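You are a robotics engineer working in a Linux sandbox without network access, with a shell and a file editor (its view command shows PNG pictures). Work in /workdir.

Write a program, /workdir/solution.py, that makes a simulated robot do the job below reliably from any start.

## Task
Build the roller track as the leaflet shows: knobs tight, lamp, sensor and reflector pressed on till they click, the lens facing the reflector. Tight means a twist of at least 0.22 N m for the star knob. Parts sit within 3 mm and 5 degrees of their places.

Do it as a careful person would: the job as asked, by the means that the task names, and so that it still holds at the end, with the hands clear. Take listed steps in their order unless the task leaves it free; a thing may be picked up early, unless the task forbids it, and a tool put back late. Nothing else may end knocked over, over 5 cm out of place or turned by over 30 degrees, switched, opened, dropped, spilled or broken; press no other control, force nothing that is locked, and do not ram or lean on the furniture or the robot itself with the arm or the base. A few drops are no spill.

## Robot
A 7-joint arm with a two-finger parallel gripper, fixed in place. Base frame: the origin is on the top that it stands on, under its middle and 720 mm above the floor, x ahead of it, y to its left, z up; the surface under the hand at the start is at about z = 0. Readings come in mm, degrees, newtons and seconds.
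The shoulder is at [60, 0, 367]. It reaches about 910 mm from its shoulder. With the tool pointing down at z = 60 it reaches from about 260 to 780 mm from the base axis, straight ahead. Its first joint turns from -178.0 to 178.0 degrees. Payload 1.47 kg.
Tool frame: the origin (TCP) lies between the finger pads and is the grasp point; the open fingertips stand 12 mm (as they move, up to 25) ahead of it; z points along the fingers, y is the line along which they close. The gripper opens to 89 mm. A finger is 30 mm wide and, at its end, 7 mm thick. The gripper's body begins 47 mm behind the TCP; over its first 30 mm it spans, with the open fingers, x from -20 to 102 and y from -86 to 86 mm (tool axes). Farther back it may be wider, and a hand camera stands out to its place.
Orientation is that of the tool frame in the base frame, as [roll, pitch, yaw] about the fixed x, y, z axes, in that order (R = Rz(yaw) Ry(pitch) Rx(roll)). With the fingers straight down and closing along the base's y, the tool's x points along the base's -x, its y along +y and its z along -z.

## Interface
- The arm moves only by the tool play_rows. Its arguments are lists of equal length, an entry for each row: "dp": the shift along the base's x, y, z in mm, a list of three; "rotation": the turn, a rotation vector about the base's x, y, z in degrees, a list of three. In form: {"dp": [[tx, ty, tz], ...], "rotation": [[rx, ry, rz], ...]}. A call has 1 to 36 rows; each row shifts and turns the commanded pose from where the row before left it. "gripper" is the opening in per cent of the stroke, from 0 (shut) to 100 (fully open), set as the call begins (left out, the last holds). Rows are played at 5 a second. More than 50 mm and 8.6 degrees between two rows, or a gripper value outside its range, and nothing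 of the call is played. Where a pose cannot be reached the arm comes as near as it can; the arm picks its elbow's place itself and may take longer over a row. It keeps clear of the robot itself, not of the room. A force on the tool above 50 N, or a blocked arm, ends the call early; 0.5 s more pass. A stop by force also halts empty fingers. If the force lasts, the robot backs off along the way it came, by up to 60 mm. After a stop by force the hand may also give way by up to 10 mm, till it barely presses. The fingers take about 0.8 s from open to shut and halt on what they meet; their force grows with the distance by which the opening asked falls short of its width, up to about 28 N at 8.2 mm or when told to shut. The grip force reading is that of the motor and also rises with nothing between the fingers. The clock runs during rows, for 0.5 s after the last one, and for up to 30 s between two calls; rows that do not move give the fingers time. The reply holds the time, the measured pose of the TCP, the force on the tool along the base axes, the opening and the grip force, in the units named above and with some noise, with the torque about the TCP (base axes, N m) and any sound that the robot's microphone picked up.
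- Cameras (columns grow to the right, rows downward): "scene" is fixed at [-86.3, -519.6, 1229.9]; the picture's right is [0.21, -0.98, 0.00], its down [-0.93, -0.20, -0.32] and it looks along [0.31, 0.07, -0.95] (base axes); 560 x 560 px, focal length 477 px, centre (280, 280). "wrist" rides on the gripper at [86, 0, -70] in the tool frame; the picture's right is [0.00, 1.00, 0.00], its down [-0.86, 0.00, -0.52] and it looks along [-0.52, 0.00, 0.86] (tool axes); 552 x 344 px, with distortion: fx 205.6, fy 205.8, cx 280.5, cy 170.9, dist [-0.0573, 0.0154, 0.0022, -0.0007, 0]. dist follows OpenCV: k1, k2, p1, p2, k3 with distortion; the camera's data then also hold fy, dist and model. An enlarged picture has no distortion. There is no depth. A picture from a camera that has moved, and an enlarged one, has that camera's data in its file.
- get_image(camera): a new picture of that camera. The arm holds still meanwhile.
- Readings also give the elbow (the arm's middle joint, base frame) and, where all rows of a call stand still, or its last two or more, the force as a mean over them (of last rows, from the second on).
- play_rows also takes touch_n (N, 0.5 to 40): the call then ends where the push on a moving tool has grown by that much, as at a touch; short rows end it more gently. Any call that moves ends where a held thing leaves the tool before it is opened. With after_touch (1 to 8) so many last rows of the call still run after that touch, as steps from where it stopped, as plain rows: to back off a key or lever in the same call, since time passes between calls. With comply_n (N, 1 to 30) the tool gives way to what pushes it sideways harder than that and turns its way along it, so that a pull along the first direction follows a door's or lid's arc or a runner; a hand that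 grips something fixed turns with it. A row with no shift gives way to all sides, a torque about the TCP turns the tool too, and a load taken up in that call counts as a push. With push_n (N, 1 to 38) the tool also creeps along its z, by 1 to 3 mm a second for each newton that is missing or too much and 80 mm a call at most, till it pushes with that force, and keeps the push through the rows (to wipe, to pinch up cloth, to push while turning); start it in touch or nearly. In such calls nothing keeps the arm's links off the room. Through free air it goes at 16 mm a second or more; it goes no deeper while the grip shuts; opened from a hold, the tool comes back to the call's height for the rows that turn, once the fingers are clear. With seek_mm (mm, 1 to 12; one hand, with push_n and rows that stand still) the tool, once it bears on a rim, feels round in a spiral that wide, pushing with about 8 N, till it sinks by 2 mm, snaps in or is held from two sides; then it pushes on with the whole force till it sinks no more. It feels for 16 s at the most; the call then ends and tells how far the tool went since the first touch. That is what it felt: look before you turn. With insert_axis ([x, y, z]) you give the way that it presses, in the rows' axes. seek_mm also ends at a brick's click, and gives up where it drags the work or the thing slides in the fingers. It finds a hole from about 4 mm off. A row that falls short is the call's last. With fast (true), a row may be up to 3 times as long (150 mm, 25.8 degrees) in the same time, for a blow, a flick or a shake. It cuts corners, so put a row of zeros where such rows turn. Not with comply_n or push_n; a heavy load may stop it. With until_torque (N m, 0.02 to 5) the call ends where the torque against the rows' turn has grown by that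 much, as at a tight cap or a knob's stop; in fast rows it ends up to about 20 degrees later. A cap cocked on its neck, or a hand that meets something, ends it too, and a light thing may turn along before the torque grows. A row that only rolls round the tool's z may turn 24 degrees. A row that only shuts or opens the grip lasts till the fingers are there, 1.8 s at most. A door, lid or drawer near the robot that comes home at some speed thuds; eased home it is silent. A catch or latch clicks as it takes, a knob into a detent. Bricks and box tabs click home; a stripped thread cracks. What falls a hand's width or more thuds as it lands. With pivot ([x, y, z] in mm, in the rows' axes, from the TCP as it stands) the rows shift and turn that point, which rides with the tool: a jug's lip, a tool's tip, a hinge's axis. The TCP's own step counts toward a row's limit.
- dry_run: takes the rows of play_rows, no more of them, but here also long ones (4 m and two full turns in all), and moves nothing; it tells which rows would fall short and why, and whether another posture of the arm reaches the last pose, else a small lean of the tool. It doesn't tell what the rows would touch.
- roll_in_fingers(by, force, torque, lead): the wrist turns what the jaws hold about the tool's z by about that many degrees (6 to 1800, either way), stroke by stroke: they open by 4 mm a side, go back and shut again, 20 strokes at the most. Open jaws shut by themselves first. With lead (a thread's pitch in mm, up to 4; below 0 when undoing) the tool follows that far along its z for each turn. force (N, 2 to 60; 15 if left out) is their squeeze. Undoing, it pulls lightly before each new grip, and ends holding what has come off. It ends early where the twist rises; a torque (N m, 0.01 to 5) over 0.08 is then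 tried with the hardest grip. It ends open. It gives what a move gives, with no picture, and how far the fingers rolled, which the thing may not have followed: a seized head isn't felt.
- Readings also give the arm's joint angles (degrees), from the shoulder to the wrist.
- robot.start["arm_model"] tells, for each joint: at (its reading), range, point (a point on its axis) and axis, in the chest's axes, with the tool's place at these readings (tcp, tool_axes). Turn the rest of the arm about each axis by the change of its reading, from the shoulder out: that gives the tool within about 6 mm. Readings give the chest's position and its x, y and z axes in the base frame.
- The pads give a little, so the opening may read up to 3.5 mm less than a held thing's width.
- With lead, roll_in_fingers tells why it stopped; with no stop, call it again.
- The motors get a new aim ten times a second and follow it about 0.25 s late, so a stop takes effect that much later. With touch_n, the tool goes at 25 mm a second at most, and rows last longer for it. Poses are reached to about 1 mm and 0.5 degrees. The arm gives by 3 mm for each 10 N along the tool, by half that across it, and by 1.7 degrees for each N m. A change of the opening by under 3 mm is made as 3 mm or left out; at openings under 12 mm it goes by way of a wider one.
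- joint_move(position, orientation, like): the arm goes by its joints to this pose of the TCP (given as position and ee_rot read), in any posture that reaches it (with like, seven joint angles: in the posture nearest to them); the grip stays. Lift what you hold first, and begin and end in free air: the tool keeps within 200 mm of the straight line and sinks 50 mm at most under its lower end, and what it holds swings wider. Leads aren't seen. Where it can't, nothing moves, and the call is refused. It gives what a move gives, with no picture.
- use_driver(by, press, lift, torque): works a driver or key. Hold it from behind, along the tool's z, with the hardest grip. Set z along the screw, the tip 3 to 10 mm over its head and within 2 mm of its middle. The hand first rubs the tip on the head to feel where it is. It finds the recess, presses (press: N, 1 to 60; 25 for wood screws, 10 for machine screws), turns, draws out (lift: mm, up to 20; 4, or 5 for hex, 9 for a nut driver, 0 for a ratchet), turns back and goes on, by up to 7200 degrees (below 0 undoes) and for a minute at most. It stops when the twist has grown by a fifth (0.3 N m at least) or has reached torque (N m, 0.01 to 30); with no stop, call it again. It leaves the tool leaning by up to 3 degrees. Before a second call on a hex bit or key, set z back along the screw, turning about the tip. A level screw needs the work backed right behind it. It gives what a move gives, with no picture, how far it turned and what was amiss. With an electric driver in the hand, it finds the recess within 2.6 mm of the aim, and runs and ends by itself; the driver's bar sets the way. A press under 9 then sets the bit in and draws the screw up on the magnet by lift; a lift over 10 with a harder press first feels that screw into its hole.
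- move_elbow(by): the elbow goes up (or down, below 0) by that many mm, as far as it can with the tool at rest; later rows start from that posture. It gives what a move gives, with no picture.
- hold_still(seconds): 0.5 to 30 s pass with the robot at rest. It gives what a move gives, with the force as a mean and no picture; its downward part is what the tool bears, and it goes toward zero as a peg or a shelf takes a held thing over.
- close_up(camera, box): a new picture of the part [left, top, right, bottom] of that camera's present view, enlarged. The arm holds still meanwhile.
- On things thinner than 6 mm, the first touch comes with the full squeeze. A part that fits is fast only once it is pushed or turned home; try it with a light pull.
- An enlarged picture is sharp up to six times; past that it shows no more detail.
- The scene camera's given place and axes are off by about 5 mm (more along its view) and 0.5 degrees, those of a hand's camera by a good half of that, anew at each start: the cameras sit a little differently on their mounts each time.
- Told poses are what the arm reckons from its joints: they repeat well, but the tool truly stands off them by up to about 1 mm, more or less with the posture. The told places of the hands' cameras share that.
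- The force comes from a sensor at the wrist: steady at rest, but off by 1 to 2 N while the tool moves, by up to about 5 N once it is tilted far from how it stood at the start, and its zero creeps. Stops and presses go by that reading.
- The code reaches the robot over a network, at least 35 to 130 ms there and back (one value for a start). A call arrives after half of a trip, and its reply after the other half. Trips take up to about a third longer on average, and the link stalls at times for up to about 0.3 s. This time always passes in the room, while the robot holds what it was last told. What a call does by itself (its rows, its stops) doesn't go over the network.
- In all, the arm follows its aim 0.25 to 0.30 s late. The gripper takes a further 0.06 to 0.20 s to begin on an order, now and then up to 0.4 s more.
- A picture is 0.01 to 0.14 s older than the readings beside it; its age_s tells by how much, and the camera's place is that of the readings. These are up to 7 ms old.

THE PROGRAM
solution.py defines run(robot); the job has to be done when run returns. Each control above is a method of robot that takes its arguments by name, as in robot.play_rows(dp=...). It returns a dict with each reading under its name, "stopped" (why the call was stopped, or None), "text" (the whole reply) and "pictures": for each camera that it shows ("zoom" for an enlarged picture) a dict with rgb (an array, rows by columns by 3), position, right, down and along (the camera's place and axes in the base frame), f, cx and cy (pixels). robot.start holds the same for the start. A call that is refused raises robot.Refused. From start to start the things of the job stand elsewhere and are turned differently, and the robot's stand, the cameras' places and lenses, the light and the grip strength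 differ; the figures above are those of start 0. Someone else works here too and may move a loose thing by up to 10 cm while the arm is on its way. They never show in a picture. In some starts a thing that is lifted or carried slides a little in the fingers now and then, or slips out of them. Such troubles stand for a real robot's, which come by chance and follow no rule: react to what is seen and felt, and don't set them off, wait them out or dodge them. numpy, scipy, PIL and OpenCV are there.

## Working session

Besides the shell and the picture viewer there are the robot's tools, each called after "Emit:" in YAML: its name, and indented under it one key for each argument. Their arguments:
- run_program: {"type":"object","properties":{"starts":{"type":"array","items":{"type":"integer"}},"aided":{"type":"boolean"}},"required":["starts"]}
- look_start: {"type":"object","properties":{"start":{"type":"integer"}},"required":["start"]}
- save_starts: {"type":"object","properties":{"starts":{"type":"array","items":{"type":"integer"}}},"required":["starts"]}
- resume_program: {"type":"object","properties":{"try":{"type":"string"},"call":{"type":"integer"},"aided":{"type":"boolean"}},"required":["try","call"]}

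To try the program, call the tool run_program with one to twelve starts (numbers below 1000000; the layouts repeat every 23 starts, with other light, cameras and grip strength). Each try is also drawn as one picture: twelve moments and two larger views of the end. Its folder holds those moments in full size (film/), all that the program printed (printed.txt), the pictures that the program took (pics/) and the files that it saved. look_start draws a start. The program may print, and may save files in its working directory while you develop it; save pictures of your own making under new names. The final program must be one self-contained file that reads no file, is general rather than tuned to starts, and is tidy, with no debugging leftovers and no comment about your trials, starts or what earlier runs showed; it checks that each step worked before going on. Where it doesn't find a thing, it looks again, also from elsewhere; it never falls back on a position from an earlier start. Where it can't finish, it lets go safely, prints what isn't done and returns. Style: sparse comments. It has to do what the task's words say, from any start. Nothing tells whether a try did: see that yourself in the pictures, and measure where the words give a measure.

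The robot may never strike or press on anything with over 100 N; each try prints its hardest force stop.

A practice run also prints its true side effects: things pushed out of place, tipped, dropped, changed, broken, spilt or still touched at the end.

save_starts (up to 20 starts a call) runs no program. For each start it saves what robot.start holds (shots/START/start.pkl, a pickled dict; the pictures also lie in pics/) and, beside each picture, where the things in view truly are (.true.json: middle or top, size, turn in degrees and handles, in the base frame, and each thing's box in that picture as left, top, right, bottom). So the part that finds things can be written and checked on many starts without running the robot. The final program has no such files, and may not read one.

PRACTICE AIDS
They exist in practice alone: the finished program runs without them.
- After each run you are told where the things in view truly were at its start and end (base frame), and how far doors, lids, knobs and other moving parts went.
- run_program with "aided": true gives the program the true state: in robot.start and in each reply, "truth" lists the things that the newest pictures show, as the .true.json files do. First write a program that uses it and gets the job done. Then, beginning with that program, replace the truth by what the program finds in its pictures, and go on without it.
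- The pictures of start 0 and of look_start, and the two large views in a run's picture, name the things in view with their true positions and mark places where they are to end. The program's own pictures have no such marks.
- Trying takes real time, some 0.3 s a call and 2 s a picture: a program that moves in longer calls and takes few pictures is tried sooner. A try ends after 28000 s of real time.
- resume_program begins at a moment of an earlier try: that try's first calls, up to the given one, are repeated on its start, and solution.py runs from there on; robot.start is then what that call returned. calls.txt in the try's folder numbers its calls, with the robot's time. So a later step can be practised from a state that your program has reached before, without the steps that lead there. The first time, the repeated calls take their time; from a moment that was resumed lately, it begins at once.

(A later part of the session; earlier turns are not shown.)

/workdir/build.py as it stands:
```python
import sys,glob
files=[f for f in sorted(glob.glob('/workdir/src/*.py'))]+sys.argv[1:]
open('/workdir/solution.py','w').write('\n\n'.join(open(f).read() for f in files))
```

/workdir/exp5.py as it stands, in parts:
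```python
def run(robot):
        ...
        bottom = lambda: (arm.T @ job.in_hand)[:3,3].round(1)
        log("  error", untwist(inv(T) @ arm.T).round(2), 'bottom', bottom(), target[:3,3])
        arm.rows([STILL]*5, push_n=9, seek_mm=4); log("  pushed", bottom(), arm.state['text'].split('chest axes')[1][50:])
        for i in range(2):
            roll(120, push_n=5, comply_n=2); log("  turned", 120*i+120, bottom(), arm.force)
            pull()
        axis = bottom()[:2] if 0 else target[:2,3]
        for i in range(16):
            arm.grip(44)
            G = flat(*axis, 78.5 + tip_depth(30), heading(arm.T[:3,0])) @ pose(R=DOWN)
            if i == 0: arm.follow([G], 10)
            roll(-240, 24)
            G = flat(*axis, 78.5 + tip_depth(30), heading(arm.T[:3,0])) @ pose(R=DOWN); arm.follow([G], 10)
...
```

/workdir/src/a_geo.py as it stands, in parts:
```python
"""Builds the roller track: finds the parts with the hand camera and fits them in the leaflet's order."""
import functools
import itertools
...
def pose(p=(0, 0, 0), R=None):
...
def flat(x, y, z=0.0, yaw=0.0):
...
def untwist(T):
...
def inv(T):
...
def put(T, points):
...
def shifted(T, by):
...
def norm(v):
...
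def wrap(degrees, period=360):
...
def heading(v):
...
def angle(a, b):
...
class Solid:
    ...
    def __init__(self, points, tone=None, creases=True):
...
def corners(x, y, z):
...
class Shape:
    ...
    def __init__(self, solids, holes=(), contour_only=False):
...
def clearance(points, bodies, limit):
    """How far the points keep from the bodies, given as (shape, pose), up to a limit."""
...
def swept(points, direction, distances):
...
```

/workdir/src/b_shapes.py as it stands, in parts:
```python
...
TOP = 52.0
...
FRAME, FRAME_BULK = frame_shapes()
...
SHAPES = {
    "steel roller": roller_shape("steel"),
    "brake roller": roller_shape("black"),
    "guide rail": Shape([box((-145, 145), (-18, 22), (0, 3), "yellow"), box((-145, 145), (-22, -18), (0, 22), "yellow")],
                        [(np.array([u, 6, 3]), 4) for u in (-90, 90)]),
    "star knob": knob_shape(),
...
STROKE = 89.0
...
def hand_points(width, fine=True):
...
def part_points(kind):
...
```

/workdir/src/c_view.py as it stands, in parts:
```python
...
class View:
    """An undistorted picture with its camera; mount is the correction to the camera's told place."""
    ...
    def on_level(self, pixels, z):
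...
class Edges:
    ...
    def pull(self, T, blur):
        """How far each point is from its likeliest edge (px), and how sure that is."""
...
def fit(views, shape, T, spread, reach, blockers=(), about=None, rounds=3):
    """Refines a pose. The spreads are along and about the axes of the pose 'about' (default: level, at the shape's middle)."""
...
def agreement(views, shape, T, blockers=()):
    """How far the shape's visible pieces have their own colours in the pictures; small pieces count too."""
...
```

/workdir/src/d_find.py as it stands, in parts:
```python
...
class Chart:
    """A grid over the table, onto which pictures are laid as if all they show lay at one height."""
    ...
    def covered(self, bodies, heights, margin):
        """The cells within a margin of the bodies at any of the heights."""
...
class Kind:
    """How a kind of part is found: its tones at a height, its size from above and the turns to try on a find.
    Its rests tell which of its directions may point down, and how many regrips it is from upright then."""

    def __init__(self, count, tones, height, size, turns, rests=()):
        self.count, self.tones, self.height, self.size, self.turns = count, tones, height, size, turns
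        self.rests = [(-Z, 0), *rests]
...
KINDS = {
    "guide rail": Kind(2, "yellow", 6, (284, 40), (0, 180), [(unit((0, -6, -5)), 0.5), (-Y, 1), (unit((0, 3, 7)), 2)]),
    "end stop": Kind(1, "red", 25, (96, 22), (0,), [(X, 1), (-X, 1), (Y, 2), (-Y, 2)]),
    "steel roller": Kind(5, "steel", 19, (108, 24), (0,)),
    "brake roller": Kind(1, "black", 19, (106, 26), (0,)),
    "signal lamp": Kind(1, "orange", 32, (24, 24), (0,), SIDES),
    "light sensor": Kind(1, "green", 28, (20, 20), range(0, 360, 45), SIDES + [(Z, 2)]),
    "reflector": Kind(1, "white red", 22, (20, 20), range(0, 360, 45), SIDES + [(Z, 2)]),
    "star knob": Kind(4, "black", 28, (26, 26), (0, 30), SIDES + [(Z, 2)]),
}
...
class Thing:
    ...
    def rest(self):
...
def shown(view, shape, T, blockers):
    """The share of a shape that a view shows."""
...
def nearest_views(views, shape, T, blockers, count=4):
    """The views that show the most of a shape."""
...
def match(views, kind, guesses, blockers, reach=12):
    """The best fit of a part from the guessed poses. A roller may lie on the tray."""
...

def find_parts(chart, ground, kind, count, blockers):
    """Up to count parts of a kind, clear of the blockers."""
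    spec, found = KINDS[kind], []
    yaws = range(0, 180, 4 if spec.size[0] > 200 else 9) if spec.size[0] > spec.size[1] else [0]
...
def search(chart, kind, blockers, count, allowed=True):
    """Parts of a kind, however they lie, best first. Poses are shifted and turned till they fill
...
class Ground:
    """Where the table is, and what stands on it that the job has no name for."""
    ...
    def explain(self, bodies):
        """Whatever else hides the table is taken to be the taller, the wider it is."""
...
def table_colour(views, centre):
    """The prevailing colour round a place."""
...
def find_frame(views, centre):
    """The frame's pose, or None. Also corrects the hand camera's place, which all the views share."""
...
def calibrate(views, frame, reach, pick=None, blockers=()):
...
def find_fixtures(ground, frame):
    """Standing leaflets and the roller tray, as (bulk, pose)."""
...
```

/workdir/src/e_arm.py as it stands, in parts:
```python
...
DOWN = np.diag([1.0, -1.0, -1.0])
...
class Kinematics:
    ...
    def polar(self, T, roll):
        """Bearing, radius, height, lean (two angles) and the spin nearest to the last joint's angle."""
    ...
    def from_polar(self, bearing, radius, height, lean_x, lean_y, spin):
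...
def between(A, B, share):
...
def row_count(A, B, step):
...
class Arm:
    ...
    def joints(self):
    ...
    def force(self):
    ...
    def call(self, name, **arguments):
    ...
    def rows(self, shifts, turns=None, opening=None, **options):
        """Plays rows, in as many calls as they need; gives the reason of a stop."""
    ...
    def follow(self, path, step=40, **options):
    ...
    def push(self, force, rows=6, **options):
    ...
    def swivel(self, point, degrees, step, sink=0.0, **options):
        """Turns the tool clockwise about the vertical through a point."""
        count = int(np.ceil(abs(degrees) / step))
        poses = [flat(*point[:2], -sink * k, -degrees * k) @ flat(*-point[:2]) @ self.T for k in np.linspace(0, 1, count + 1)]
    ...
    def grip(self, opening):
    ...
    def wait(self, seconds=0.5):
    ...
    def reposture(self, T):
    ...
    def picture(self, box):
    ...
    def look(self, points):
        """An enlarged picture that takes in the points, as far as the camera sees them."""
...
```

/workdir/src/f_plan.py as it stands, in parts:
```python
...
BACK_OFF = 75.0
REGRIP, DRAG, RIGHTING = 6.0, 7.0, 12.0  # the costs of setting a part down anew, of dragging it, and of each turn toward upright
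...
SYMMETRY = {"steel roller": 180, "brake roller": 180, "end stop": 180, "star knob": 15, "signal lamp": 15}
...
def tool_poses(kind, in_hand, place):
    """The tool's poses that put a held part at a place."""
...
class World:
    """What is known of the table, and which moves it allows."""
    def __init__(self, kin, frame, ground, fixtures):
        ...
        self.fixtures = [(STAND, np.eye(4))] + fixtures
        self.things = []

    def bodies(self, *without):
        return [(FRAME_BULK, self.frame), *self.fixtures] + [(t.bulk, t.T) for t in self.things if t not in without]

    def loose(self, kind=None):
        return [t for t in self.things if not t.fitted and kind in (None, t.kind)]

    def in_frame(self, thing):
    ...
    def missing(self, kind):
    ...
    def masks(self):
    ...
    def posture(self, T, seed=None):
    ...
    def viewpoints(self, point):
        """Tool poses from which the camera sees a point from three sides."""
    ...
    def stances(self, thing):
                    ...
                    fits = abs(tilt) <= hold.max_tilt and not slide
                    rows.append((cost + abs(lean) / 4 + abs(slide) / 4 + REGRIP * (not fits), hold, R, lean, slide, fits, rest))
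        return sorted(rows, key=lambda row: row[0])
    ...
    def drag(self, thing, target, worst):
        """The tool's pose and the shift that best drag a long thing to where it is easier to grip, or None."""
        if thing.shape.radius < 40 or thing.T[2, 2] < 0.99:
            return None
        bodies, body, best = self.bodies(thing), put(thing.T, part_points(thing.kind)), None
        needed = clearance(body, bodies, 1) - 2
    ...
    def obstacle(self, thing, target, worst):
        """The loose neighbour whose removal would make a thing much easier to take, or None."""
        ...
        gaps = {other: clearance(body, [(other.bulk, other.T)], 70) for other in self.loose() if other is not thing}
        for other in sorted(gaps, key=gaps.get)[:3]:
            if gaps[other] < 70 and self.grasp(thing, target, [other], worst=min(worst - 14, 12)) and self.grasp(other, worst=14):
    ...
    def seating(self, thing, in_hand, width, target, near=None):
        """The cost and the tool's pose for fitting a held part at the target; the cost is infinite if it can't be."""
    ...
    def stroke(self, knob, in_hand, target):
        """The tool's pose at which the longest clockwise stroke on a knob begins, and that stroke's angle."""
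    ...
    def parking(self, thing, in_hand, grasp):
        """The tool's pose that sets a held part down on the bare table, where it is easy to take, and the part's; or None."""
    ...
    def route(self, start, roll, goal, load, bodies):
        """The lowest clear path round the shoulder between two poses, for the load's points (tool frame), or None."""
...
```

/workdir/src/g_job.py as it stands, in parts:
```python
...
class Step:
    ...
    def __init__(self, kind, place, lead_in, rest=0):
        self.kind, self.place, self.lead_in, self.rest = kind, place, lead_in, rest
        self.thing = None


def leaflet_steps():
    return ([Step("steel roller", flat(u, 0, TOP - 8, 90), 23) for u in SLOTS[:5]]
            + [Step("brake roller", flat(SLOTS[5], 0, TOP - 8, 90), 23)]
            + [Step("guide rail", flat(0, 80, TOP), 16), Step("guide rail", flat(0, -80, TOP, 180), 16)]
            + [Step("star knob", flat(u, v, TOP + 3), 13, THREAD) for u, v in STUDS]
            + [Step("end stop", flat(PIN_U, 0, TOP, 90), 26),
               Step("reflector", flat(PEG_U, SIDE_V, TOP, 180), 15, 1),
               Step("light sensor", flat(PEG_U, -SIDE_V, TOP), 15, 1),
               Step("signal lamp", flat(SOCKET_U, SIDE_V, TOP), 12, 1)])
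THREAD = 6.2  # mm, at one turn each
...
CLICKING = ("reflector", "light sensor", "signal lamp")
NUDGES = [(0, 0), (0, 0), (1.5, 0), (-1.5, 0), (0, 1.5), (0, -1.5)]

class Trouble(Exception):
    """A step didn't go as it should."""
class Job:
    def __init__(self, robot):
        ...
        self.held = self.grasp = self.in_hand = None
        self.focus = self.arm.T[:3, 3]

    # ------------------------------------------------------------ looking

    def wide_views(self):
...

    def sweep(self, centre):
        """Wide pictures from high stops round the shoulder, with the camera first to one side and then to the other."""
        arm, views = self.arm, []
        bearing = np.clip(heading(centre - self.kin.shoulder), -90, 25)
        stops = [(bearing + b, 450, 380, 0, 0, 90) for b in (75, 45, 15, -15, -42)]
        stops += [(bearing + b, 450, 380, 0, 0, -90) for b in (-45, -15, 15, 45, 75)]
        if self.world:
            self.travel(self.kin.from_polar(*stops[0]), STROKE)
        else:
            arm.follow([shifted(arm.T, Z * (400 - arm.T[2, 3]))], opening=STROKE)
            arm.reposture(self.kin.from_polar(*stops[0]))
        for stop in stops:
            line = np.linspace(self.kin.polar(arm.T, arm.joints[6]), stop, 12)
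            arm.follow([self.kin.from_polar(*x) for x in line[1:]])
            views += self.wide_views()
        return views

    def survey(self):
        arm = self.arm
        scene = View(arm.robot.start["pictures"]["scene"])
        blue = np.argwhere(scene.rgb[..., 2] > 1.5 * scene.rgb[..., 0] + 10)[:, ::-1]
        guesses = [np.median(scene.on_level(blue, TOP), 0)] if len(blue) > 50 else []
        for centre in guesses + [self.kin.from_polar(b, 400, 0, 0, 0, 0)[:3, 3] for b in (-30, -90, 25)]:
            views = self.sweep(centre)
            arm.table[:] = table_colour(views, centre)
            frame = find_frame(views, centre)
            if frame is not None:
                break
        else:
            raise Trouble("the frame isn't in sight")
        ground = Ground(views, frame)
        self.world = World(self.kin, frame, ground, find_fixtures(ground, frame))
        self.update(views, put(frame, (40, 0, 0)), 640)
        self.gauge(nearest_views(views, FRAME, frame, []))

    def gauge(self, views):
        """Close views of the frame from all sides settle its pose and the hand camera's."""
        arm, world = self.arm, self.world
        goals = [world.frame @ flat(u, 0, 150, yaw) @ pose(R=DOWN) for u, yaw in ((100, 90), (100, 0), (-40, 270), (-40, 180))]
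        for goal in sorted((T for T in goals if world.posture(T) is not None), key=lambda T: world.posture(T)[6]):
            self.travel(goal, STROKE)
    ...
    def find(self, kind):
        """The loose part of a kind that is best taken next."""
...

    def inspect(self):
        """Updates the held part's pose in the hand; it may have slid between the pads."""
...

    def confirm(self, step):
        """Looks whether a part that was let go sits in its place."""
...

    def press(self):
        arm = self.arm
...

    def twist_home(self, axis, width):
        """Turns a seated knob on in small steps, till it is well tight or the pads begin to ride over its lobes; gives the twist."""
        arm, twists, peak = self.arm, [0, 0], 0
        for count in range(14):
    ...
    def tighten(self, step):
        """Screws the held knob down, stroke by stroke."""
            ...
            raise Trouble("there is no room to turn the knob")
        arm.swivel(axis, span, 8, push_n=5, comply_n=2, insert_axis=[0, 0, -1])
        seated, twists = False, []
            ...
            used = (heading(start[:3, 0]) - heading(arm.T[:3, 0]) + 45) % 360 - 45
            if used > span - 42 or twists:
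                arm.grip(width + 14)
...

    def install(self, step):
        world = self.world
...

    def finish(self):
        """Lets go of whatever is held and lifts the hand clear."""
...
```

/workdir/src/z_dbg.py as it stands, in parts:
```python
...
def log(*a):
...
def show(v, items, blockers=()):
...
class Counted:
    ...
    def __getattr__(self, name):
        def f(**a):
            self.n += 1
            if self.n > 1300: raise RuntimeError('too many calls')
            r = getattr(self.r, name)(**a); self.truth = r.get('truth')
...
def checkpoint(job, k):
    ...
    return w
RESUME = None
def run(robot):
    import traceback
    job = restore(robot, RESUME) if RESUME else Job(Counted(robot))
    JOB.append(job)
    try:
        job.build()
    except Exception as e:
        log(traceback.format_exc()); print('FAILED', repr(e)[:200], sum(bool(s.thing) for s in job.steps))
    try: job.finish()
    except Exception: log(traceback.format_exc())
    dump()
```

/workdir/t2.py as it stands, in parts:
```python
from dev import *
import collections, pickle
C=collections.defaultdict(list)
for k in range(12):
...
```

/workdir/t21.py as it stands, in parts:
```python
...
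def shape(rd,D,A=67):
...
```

```bash
cd /workdir && python3 - <<'E'
p='src/f_plan.py'; s=open(p).read()
s=s.replace("rows.append((cost + abs(lean) / 4 + abs(slide) / 4 + REGRIP * (not fits), hold, R, lean, slide, fits, rest))",
"extra = abs(lean) / 5 + (lean / 12) ** 2 + abs(slide) / 4 + REGRIP * (not fits)\n                    rows.append((cost + extra, hold, R, lean, slide, fits, rest))")
s=s.replace('''        if thing.shape.radius < 40 or thing.T[2, 2] < 0.99:
            return None
        bodies, body, best''','''        if thing.shape.radius < 40 or thing.T[2, 2] < 0.99 or worst < DRAG + 1:
            return None
        bodies, body, best''')
s=s.replace('''        for other in sorted(gaps, key=gaps.get)[:3]:''','''        for other in sorted(gaps, key=gaps.get)[:3] if worst > 20 else ():''')
open(p,'w').write(s)

p='src/g_job.py'; s=open(p).read()
s=s.replace('''        self.thing = None


def leaflet_steps''','''        self.thing = None

    def holds(self, T):
        """Whether a part at a pose (in the frame's axes) is on this place, fastened or not."""
        offset, centre, period = inv(self.place) @ T, SHAPES[self.kind].centre, SYMMETRY.get(self.kind, 360)
        shift = put(offset, centre) - centre
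        askew = max(angle(offset[:3, 2], Z), abs(wrap(heading(offset[:3, 0]), period)) * (period > 15))
        return norm(shift[:2]) < 3 and -3 < shift[2] < self.rest + 3 and askew < 5


def leaflet_steps''')

a=s.index('    def sweep(self'); b=s.index('    def inspect(self')
s=s[:a]+'''    def sweep(self, centre):
        """Wide pictures from high stops round the shoulder, with the camera first to one side and then to the other."""
        arm, views, radius = self.arm, [], next(self.radii)
        bearing = np.clip(heading(centre - self.kin.shoulder), -90, 25)
        stops = [(bearing + b, radius, 380, 0, 0, 90) for b in (75, 45, 15, -15, -42)]
        stops += [(bearing + b, radius, 380, 0, 0, -90) for b in (-45, -15, 15, 45, 75)]
        if self.world:
            self.travel(self.kin.from_polar(*stops[0]), STROKE)
        else:
            arm.follow([shifted(arm.T, Z * (400 - arm.T[2, 3]))], opening=STROKE)
            arm.reposture(self.kin.from_polar(*stops[0]))
        for stop in stops:
            line = np.linspace(self.kin.polar(arm.T, arm.joints[6]), stop, 12)
            arm.follow([self.kin.from_polar(*x) for x in line[1:]])
            views += self.wide_views()
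        return views

    def frame_views(self):
        """Close views of the frame from all sides."""
        arm, world, views = self.arm, self.world, []
        goals = [world.frame @ flat(u, 0, 170, yaw) @ pose(R=DOWN) for u, yaw in ((100, 90), (100, 0), (-40, 270), (-40, 180))]
        for goal in sorted((T for T in goals if world.posture(T) is not None), key=lambda T: world.posture(T)[6]):
            self.travel(goal, STROKE)
            arm.wait()
            views.append(arm.picture(np.tile(arm.camera.size, 2) * [0.19, 0, 0.81, 0.62]))
        return views

    def survey(self):
        arm = self.arm
        scene = View(arm.robot.start["pictures"]["scene"])
        blue = np.argwhere(scene.rgb[..., 2] > 1.5 * scene.rgb[..., 0] + 10)[:, ::-1]
        guesses = [np.median(scene.on_level(blue, TOP), 0)] if len(blue) > 50 else []
        for centre in guesses + [self.kin.from_polar(b, 400, 0, 0, 0, 0)[:3, 3] for b in (-30, -90, 25)]:
            views = self.sweep(centre)
            arm.table[:] = table_colour(views, centre)
            frame = find_frame(views, centre)
            if frame is not None:
                break
        else:
            raise Trouble("the frame isn't in sight")
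        ground = Ground(views, frame)
        self.world = world = World(self.kin, frame, ground, find_fixtures(ground, frame))
        chart = Chart(views, world.middle, 640, 3, world.masks())
        for kind in KINDS:
            world.things += find_parts(chart, ground, kind, world.bodies())
        ground.explain(world.bodies())
        close = nearest_views(views, FRAME, frame, []) + self.frame_views()
        world.frame = calibrate(close, frame, 4, blockers=[(t.shape, t.T) for t in world.things])[0]
        log("  frame", world.frame[:2, 3], heading(world.frame[:3, 0]))
        self.hunt(views, world.middle, 640)

    def hunt(self, views, centre, half):
        """Looks for the missing parts in pictures of a region, and examines what may be one."""
        world = self.world
        for kind in filter(world.missing, KINDS):
            chart = Chart(views, centre, half, 4, world.masks())
            for thing in search(chart, kind, world.bodies(), world.missing(kind) + 3, world.ground.holds(chart.xy)):
                if world.missing(kind) and thing.score > 0.2 and clearance(thing.centre[None], world.bodies()[1:], 1) > 0:
                    world.things.append(thing)
                    self.examine(thing)
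        world.ground.explain(world.bodies())
        log("  known", [(t.kind.split()[-1], *t.centre.round().astype(int).tolist(), round(heading(t.T[:3, 0])), round(float(t.score), 2)) for t in world.loose()])

    def update(self, views, centre, half):
        """Brings the loose things up to date with new pictures of a region."""
        world = self.world
        for thing in world.loose():
            others = world.bodies(thing)
            if sum(shown(view, thing.shape, thing.T, others) > 0.7 for view in views) > 1:
                seen = match(views, thing.kind, [thing.T], others, 5)
                log(f"  check {thing.kind} {seen.centre.round()} score {seen.score:.2f}")
                if seen.score < 0.3:
                    world.things.remove(thing)
        self.hunt(views, centre, half)

    def look_round(self, place):
        """Looks at what has changed round a place, and over the whole table if a part is still missing."""
        offset, views = (place - self.kin.shoulder)[:2], []
        for spin in np.array([80, -80]) * (1 if self.arm.joints[6] > 0 else -1):
            self.travel(self.kin.from_polar(heading(offset), np.clip(norm(offset), 340, 580), 310, 0, 0, spin), STROKE)
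            views += self.wide_views()
        self.update(views, place, 300)
        if any(map(self.world.missing, KINDS)):
            self.update(self.sweep(self.world.middle), self.world.middle, 640)

    def examine(self, thing):
        """Finds out from three sides how a thing lies. If it isn't there, it counts as missing."""
        arm, world, views, reach = self.arm, self.world, [], thing.shape.radius + 25
        for T in list(world.viewpoints(thing.centre))[::1 if arm.joints[6] < 0 else -1]:
            self.travel(T, STROKE)
            arm.wait()
            views.append(arm.look(thing.centre + corners((-reach, reach), (-reach, reach), [0])))
        found = search(Chart(views, thing.centre, reach + 35, 3, world.masks()), thing.kind, world.bodies(thing), 2) if views else []
        thing.sure = bool(found) and found[0].score > 0.42
        if thing.sure:
            thing.T, thing.score = found[0].T, found[0].score
        else:
            world.things.remove(thing)
        log(f"  examined {thing.kind} {thing.centre.round(1)} up {thing.T[2, :3].round(2)} yaw {heading(thing.T[:3, 0]):.0f} {[round(float(t.score), 2) for t in found]}")
        for view in views: show(view, [(thing.shape, thing.T)])  #dbg
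        return thing.sure

    def make_sure(self, thing):
        if not thing.sure and not self.examine(thing):
            raise Trouble(f"the {thing.kind} isn't where it was")

    def close_view(self, thing):
        self.arm.wait()
        return self.arm.look(put(thing.T, swept(thing.shape.vertices, X, [-12, 12])))

    def sight(self, thing):
        """Updates a loose thing's pose from close by; tells whether it was clearly seen."""
        view = self.close_view(thing)
        yaws = {"star knob": (0, 30), "reflector": FACINGS, "light sensor": FACINGS}.get(thing.kind, [0]) if thing.T[2, 2] > 0.99 else [0]
        seen = match([view], thing.kind, [thing.T @ flat(0, 0, 0, yaw) for yaw in yaws], self.world.bodies(thing), 7)
        log(f"  sight {thing.kind} {seen.centre.round(1)} moved {untwist(inv(thing.T) @ seen.T).round(1)} score {seen.score:.2f}")
        show(view, [(thing.shape, seen.T)])
        if seen.score > KINDS[thing.kind].clear:
            thing.T = seen.T
        return seen.score > KINDS[thing.kind].clear

'''+s[b:]
s=s.replace('''NUDGES = [''','''FACINGS = (0, 25, -25, 90, 180, 270)
NUDGES = [''')
s=s.replace('''        self.focus = self.arm.T[:3, 3]

    # ---''','''        self.focus = self.arm.T[:3, 3]
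        self.radii = itertools.cycle((450, 520, 340))

    # ---''')

a=s.index('    def confirm(self'); b=s.index('    def press(self')
s=s[:a]+'''    def confirm(self, step, views):
        """Checks that a fitted part sits in its place; if it doesn't, it counts as loose again."""
        world, thing = self.world, step.thing
        others = world.bodies(thing)
        views = nearest_views(views, thing.shape, thing.T, others, 2)
        T, quality, _ = fit(views, thing.shape, thing.T, [2, 2, 0, 0, 0, 30 if thing.kind == "star knob" else 2], 3, others)
        tones = agreement(views, thing.shape, T, others) if views else 0
        log(f"  confirm {thing.kind} off {untwist(inv(thing.T) @ T).round(1)} quality {quality:.2f} tones {tones:.2f}")
        for view in views[:len(views) == 1]: show(view, [(thing.shape, T)])  #dbg
        if quality * np.sqrt(tones) > 0.3 and step.holds(inv(world.frame) @ T):
            return
        self.focus = thing.centre
        if not self.examine(thing) or not step.holds(inv(world.frame) @ thing.T):
            step.thing, thing.fitted = None, False
            raise Trouble(f"the {step.kind} doesn't sit in its place")

    # ------------------------------------------------------------ moving

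    def is_lost(self):
        return self.held and self.arm.width < 0.4 * self.grasp.hold.width

    def check_grip(self):
        if self.is_lost():
            self.focus = self.arm.T[:3, 3]
            raise Trouble(f"the {self.held.kind} slipped out")

    def move(self, path, step, **options):
        """A move through free air."""
        stop = self.arm.follow(path, step, **options)
        self.check_grip()
        if stop:
            raise Trouble(stop)

    def travel(self, goal, opening=None):
        arm = self.arm
        load = hand_points(round(max(arm.width, opening or 0)), False)
        if self.held:
            load = np.vstack([load, put(self.in_hand, part_points(self.held.kind))])
        path = self.world.route(arm.T, arm.joints[6], goal, load, self.world.bodies(self.held))
        if path is None:
            raise Trouble("there is no clear way")
        self.move(path, 32 if self.held else 42, opening=opening)
        if abs(arm.joints[2]) > 25:
            arm.call("move_elbow", by=200)
        if row_count(arm.T, goal, 20) > 0.3:
            raise Trouble("the arm fell short")

    def drag(self, thing, T, shift):
        """Presses the shut fingertips on a thing and draws it along the table."""
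        arm, before = self.arm, thing.T
        self.travel(shifted(T, 50 * Z), 0)
        thing.sure = self.sight(thing)
        self.make_sure(thing)
        T = shifted(T, thing.centre - put(before, thing.shape.centre))
        self.travel(shifted(T, 50 * Z), 0)
        thing.sure = False
        arm.follow([shifted(T, 15 * Z), shifted(T, -5 * Z)], 8, touch_n=3)
        if abs(arm.T[2, 3] - T[2, 3]) < 4:
            count = int(norm(shift) / 4)
            arm.push(9, 4)
            arm.rows([shift / count] * count, push_n=9, insert_axis=[0, 0, -1])
            thing.T = shifted(thing.T, shift)
        self.move([shifted(arm.T, 50 * Z)], 12)

    def make_room(self, thing, target):
        """Where a thing is hard to grip, drags it clear or takes a neighbour away."""
        world = self.world
        for _ in range(3):
            self.make_sure(thing)
            grasp = world.grasp(thing, target)
            cost = grasp.cost - RIGHTING * thing.rest[1] if grasp else 40
            if drag := world.drag(thing, target, cost):
                log(f"  drag {thing.kind} cost {cost:.1f} by {drag[1].round()}")
                self.drag(thing, *drag)
            elif other := world.obstacle(thing, target, cost):
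                log(f"  obstacle {other.kind} for {thing.kind} cost {cost:.1f}")
                self.pick(other)
                self.park()
            else:
                break

    def approach(self, thing, target):
        """Brings the open hand over a thing; gives the grasp."""
        arm, doubts = self.arm, 0
        self.focus = thing.centre
        self.make_room(thing, target)
        for looks in range(6):
            self.make_sure(thing)
            grasp = self.world.grasp(thing, target, near=arm.T)
            if grasp is None:
                thing.sure = False
                raise Trouble(f"there is no way to grip the {thing.kind}")
            log(f"  grasp {thing.kind} cost {grasp.cost:.1f} hold {grasp.hold.centre} open {grasp.opening} direct {grasp.direct} z {grasp.T[:3, 2].round(2)} rest {grasp.rest[1]}")
            if looks and row_count(arm.T, grasp.above, 12) < 1.6:
                break
            self.travel(grasp.above, grasp.opening)
            if not self.sight(thing):
                thing.sure, doubts = doubts > 0, doubts + 1
        return grasp

    def take(self, thing, grasp):
        arm, thing.sure = self.arm, False
        thing.failed.append(grasp.T)
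        if row_count(arm.T, grasp.above, 12) > 1.6:
            self.travel(grasp.above, grasp.opening)
        self.move([grasp.above], 15, opening=grasp.opening)
        arm.follow([between(grasp.above, grasp.T, 0.4)], 12, touch_n=6) or arm.follow([grasp.T], 12, touch_n=6)
        if norm(arm.T[:3, 3] - grasp.T[:3, 3]) > 3:
            raise Trouble("the fingers met something")
        arm.grip(0)
        if not 0.6 * grasp.hold.width < arm.width < grasp.hold.width + 12:
            arm.grip(grasp.opening)
            raise Trouble(f"the fingers missed the {thing.kind}")
        self.held, self.grasp, self.in_hand = thing, grasp, grasp.in_hand

    def lift(self, shift):
        """Lifts the held part; if it is caught, lets go of it where it was."""
        arm, start = self.arm, self.arm.T
        stop = arm.follow([shifted(start, shift)], 12, touch_n=12)
        self.check_grip()
        if stop:
            arm.follow([start], 8, touch_n=15)
            self.release()
            raise Trouble("a part is caught")

    def pick(self, thing, target=None):
        """Takes a thing up; tells whether it can be fitted at the target in that grip."""
        grasp = self.approach(thing, target)
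        self.take(thing, grasp)
        self.lift(BACK_OFF * grasp.lift)
        thing.failed.clear()
        self.inspect()
        return grasp.direct

    def release(self, spare=12):
        arm = self.arm
        self.held.T, self.held = arm.T @ self.in_hand, None
        arm.grip(self.grasp.hold.width + spare)
        arm.follow([shifted(arm.T, -60 * arm.T[:3, 2])], 18)

    def park(self):
        """Sets the held part down on the bare table, upright or a turn nearer to it."""
        arm, thing, ground = self.arm, self.held, self.world.ground
        for _ in range(3):
            plan = self.world.parking(thing, self.in_hand, self.grasp)
            if plan is None:
                break
            T, place = plan
            log(f"  park {thing.kind} at {place[:3, 3].round()} up {place[2, :3].round(1)} z {T[:3, 2].round(2)}")
            self.focus = place[:3, 3]
            self.travel(shifted(T, 50 * Z))
            self.inspect()
            T = tool_poses(thing.kind, self.in_hand, place)[0]
            self.move([shifted(T, 50 * Z)], 10)
            arm.follow([shifted(T, -8 * Z)], 8, touch_n=4)
            self.check_grip()
            if arm.T[2, 3] - T[2, 3] < 12:
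                self.release(20)
                thing.T, thing.sure = place, self.grasp.rest[1] == 0
                return
            ground.unknown |= ground.chart.covered([(thing.bulk, place)], [10], 40)
            ground.explain([])
            self.move([shifted(T, 90 * Z)], 14)
        raise Trouble(f"there is no room to set the {thing.kind} down")

    def recover(self):
        """Frees the hand after a trouble and looks at what has happened."""
        arm, place = self.arm, self.focus
        if self.is_lost():
            self.world.things.remove(self.held)
            self.held = None
        if self.held:
            self.lift(Z * np.clip(150 - arm.T[2, 3], 1, 50))
            self.inspect()
            self.park()
        elif arm.T[2, 3] < 140:
            arm.follow([shifted(arm.T, -50 * arm.T[:3, 2])], 12, touch_n=12)
        self.look_round(place)

    # ------------------------------------------------------------ fitting

    def lower(self, step):
        """Sets the held part onto its place, feeling for the way in."""
        arm, world, thing = self.arm, self.world, self.held
        target = world.frame @ step.place
        self.focus = target[:3, 3]
        cost, T = world.seating(thing, self.in_hand, self.grasp.hold.width, target, arm.joints[6])
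        if cost == np.inf:
            raise Trouble(f"the {thing.kind} can't be fitted in this grip")
        self.travel(shifted(T, (step.lead_in + 22) * Z))
        for nudge in NUDGES:
            self.inspect()
            T = min(tool_poses(thing.kind, self.in_hand, target @ flat(*nudge)), key=lambda V: row_count(V, arm.T, 1e3))
            if world.posture(T) is None:
                break
            self.move([shifted(T, (step.lead_in + 14) * Z)], 10)
            arm.follow([shifted(T, -5 * Z)], 3, touch_n=4)
            log("  touch", (arm.T @ self.in_hand)[:3, 3] - target[:3, 3])
            if arm.T[2, 3] - T[2, 3] > step.rest + 2.5:
                arm.push(7, 8, comply_n=1)
                log("  felt", (arm.T @ self.in_hand)[:3, 3] - target[:3, 3])
            self.check_grip()
            if arm.T[2, 3] - T[2, 3] < step.rest + 3:
                return
            self.lift((T[2, 3] + step.lead_in + 22 - arm.T[2, 3]) * Z)
        raise Trouble(f"the {thing.kind} won't go on")

    def is_fast(self):
        """Tries the held part with a light pull."""
        arm = self.arm
        arm.rows([Z] * 4)
        stop = arm.rows([Z] * 5, touch_n=3)
        arm.wait()
        log("  pull", arm.force, stop)
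        return arm.force[2] < -2.2

'''+s[b:]

a=s.index('        arm.swivel(axis, span, 8, push_n=5'); b=s.index('            if used > span - 42')
s=s[:a]+'''
        def turned():
            return (heading(start[:3, 0]) - heading(arm.T[:3, 0]) + 45) % 360 - 45

        arm.swivel(axis, span - turned(), 8, push_n=5, comply_n=2, insert_axis=[0, 0, -1], until_torque=0.2)
        seated, twists = False, []
        for _ in range(int(360 * (THREAD + 2) / span) + 5):
            used = turned()
'''+s[b:]

a=s.index('    def install(self'); b=s.index('    def finish(self')
s=s[:a]+'''    def choose(self, step):
        """The loose part that is best taken for a step."""
        world, best, worst = self.world, None, np.inf
        things = sorted(world.loose(step.kind), key=lambda t: norm(t.centre - self.arm.T[:3, 3]))
        if not things:
            raise Trouble(f"the {step.kind} isn't in sight")
        for thing in [t for t in things if world.in_frame(t)] or things:
            grasp = len(things) > 1 and world.grasp(thing, world.frame @ step.place, worst=min(worst, 12))
            cost = grasp.cost if grasp else 50 + len(thing.failed)
            if cost < worst:
                best, worst = thing, cost - 2
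        return best

    def retake(self, thing, target):
        """Grips a part that is on its place but may not be fast; a knob, where a stroke begins."""
        grasp = self.approach(thing, target)
        if thing.kind == "star knob":
            start = self.world.stroke(thing, grasp.in_hand, target)[0]
            yaw = 60 * round(wrap(heading(start[:3, 0]) - heading(grasp.T[:3, 0])) / 60)
            grasp.T = flat(*thing.centre[:2], 0, yaw) @ flat(*-thing.centre[:2]) @ grasp.T
        self.take(thing, grasp)

    def install(self, step):
        world, target = self.world, self.world.frame @ step.place
        thing, fastened = self.choose(step), step.kind == "star knob" or step.kind in CLICKING
        self.focus = thing.centre
        self.make_sure(thing)
        self.arm.sounds.clear()
        if not step.holds(inv(world.frame) @ thing.T):
            for _ in range(6):
                if self.pick(thing, target):
                    break
                self.park()
            else:
                raise Trouble(f"there is no grip for fitting the {step.kind}")
            self.arm.sounds.clear()
            self.lower(step)
        elif fastened:
            self.retake(thing, target)
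        if fastened:
            self.tighten(step) if step.kind == "star knob" else self.press()
        if self.held:
            self.release()
        step.thing, thing.fitted, thing.T = thing, True, target
        self.confirm(step, [self.close_view(thing)])

    def clear_frame(self, step):
        """Takes away what lies in or on the frame; one part for this step can stay."""
        inside = sorted(filter(self.world.in_frame, self.world.loose()), key=lambda t: t.kind == step.kind)
        for thing in inside:
            if (thing is not inside[-1] or thing.kind != step.kind) and self.world.in_frame(thing):
                self.pick(thing)
                self.park()

    def review(self):
        views = self.frame_views()
        for step in self.steps:
            self.confirm(step, views)

    def build(self):
        if not self.world:  #dbg
            self.survey()
        troubles, troubled = collections.Counter(), False
        while True:
            step = next((step for step in self.steps if not step.thing), None)
            try:
                if troubled:
                    self.recover()
                if not troubled: checkpoint(self, sum(bool(s.thing) for s in self.steps))  #dbg
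                if step is None:
                    return self.review()
                self.clear_frame(step)
                self.install(step)
                troubled = False
            except Trouble as trouble:
                log("TROUBLE", trouble)
                troubles[step] += 1
                troubled = True
                if troubles[step] > 8:
                    raise

'''+s[b:]
open(p,'w').write(s)

p='src/a_geo.py'; s=open(p).read()
s=s.replace('import functools','import collections\nimport functools')
open(p,'w').write(s)

p='src/f_plan.py'; s=open(p).read()
s=s.replace('''        self.things = []

    def bodies''','''        self.things = []

    @property
    def middle(self):
        return put(self.frame, (40, 0, 0))

    def bodies''')
open(p,'w').write(s)

p='src/d_find.py'; s=open(p).read()
s=s.replace('''def find_parts(chart, ground, kind, count, blockers):
    """Up to count parts of a kind, clear of the blockers."""
    spec, found = KINDS[kind], []''','''def find_parts(chart, ground, kind, blockers):
    """The parts of a kind that stand upright, clear of the blockers."""
    spec, count, found = KINDS[kind], KINDS[kind].count, []''')
s=s.replace('''    """How a kind of part is found: its tones at a height, its size from above and the turns to try on a find.
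    Its rests''','''    """How a kind of part is found: its tones at a height, its size from above, the turns to try on a find
    and the score of a clear sight. Its rests''')
s=s.replace('''    def __init__(self, count, tones, height, size, turns, rests=()):
        self.count, self.tones, self.height, self.size, self.turns = count, tones, height, size, turns''','''    def __init__(self, count, tones, height, size, turns, clear, rests=()):
        self.count, self.tones, self.height, self.size, self.turns, self.clear = count, tones, height, size, turns, clear''')
for k,v in (('(0, 180), [(unit','(0, 180), 0.8, [(unit'),('(96, 22), (0,), ','(96, 22), (0,), 0.7, '),('(108, 24), (0,))','(108, 24), (0,), 0.35)'),('(106, 26), (0,))','(106, 26), (0,), 0.45)'),
 ('(24, 24), (0,), ','(24, 24), (0,), 0.6, '),('"green", 28, (20, 20), range(0, 360, 45), ','"green", 28, (20, 20), range(0, 360, 45), 0.55, '),('"white red", 22, (20, 20), range(0, 360, 45), ','"white red", 22, (20, 20), range(0, 360, 45), 0.5, '),('(26, 26), (0, 30), ','(26, 26), (0, 30), 0.55, ')):
    assert k in s,k
    s=s.replace(k,v)
open(p,'w').write(s)
E
grep -n find_parts t3.py; grep -h "  sight" runs/015*/log.txt runs/014*/log.txt | awk '{k=$2" "$3; a[k]=a[k]" "$NF} END{for(k in a) print k, a[k]}'; sed -n '/def tighten/,/def choose/p' src/g_job.py
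```

```text
15:    for kind,spec in KINDS.items(): things+=find_parts(ch,G,kind,spec.count,bl+[(t.bulk,t.T) for t in things])
brake roller  0.78 0.85 0.90 0.82 0.81
reflector [  0.51 0.75 0.67
light sensor  0.82 0.86 0.85 0.87 0.85 0.30 0.29 0.29 0.31 0.30 0.31
signal lamp  0.93
end stop  1.00 1.00 1.00 1.00 0.99
steel roller  0.83 0.37 0.34 0.36 0.39 0.37 0.35 0.35 0.37 0.43 0.31 0.45 0.41 0.58 0.62 0.34 0.43 0.47 0.29 0.44 0.55 0.79 0.46 0.58 0.17 0.56 0.49 0.47 0.61 0.59 0.60 0.67 0.55 0.57
star knob  0.98 0.97 0.93 0.94 0.96 0.98 0.99 0.97 0.96 0.94 1.00 1.00 0.96 0.74 0.45 0.90 0.96 0.44 0.32 0.37 0.31 0.29 0.35 0.28
guide rail  0.81 0.99 0.83 0.84 0.81 0.85 0.00 0.00 0.00 0.93 1.00 0.97 0.98 0.99 0.92
    def tighten(self, step):
        """Screws the held knob down, stroke by stroke."""
        arm = self.arm
        target = self.world.frame @ step.place
        axis, width = target[:3, 3], arm.width
        start, span = self.world.stroke(self.held, self.grasp.in_hand, shifted(target, 1.5 * Z))
        if not span:
            raise Trouble("there is no room to turn the knob")

        def turned():
            return (heading(start[:3, 0]) - heading(arm.T[:3, 0]) + 45) % 360 - 45

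        arm.swivel(axis, span - turned(), 8, push_n=5, comply_n=2, insert_axis=[0, 0, -1], until_torque=0.2)
        seated, twists = False, []
        for _ in range(int(360 * (THREAD + 2) / span) + 5):
            used = turned()
            if used > span - 42 or twists:
                arm.grip(width + 14)
                arm.swivel(axis, -60 * round(used / 60), 22, fast=True)
                used -= 60 * round(used / 60)
                arm.follow([flat(*axis[:2], 0, -used) @ flat(*-axis[:2]) @ start], 10)
                arm.grip(0)
                if not width - 3 < arm.width < width + 6:
                    raise Trouble("the knob came off")
            if seated:
                twists.append(self.twist_home(axis, width))
                if twists[-1] > 1.15 * TIGHT or sum(t >= TIGHT for t in twists) > 1:
                    return
                seated = twists[-1] > 0.1
            else:
                if SHORT: return  #dbg
                seated = arm.swivel(axis, span - used, 8, span / 360, until_torque=0.12) or arm.twist > 0.1
                log(f"  turned from {used:.0f} twist {arm.twist} width {arm.width} {seated}")
        raise Trouble("the knob doesn't get tight")

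    def choose(self, step):
```

```bash
cd /workdir && sed -i 's/find_parts(ch,G,kind,spec.count,/find_parts(ch,G,kind,/' t3.py && python3 - <<'E'
p='src/g_job.py'; s=open(p).read()
s=s.replace("        axis, width = target[:3, 3], arm.width\n","        axis = target[:3, 3]\n")
s=s.replace("arm.grip(width + 14)","arm.grip(44)").replace("if not width - 3 < arm.width < width + 6:","if not 26 < arm.width < 37:")
s=s.replace("self.twist_home(axis, width)","self.twist_home(axis)").replace("def twist_home(self, axis, width):","def twist_home(self, axis):")
s=s.replace("arm, twists, peak = self.arm, [0, 0], 0","arm, width, twists, peak = self.arm, self.arm.width, [0, 0], 0")
open(p,'w').write(s)
p='src/e_arm.py'; s=open(p).read()
s=s.replace("count = int(np.ceil(abs(degrees) / step))","count = int(abs(degrees) / step - 0.01) + 1")
open(p,'w').write(s)
p='src/z_dbg.py'; s=open(p).read()
s=s.replace("RESUME = None\n",'''RESUME = None
INJECT = {}
_move = Job.move
_rng = np.random.default_rng()
def _inject(self, path, step, **o):
    if self.held and step == 32 and len(path) > 2 and INJECT.get(self.held.kind, 0) > 0 and _rng.random() < INJECT[self.held.kind]:
        INJECT[self.held.kind] -= 1 if INJECT[self.held.kind] >= 1 else 0.2
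        k = _rng.integers(1, len(path)); log('INJECT', self.held.kind, k, len(path))
        _move(self, path[:k], step)
        self.arm.follow(path[k:k + 4], step, opening=self.arm.width + 14)
        self.arm.grip(0)
        self.check_grip()
    _move(self, path, step, **o)
Job.move = _inject
''').replace("self.n > 1300","self.n > 2200")
open(p,'w').write(s)
E
python3 build.py && python3 -m pyflakes solution.py 2>/dev/null | head; OMP_NUM_THREADS=1 python3 t3.py '[0,5]' | tail -30 | cut -c1-200
```

```text
0 frame [-0.94 -1.45] 179.83 mount [-0.06  0.31 -4.96  0.12 -0.11 -0.07] fix [([117.0, -217.0], -179), ([324.0, -39.0], -90)] time 2.0 2.5 7.1
    rol 0.7/-1/0.85 | rol 1.1/-0/0.72 | rol 0.5/-0/0.70 | rol 2.7/-1/0.68 | rol 1.2/-3/0.63 | rol 0.6/-0/0.92 | rai 0.7/-1/0.85 | rai 1.7/-0/0.98 | sto 1.1/0/0.83 | kno 0.5/-0/0.79 | kno 0.7/0/0.93 | 
5 frame [-2.38 -1.73] -0.18 mount [-1.39  2.22 -1.04  0.38  0.27  0.38] fix [([-88.0, 217.0], 0), ([-323.0, 39.0], 90)] time 1.9 2.7 6.8
    rol 0.8/-0/0.75 | rol 1.3/-0/0.82 | rol 0.9/0/0.89 | rol 0.4/-0/0.74 | rol 1.8/-2/0.78 | rol 1.7/-0/0.94 | rai 2.0/0/0.95 | rai 2.8/-0/0.92 | sto 1.8/0/0.91 | kno 2.1/-1/0.90 | kno 2.0/1/0.89 | kn
```

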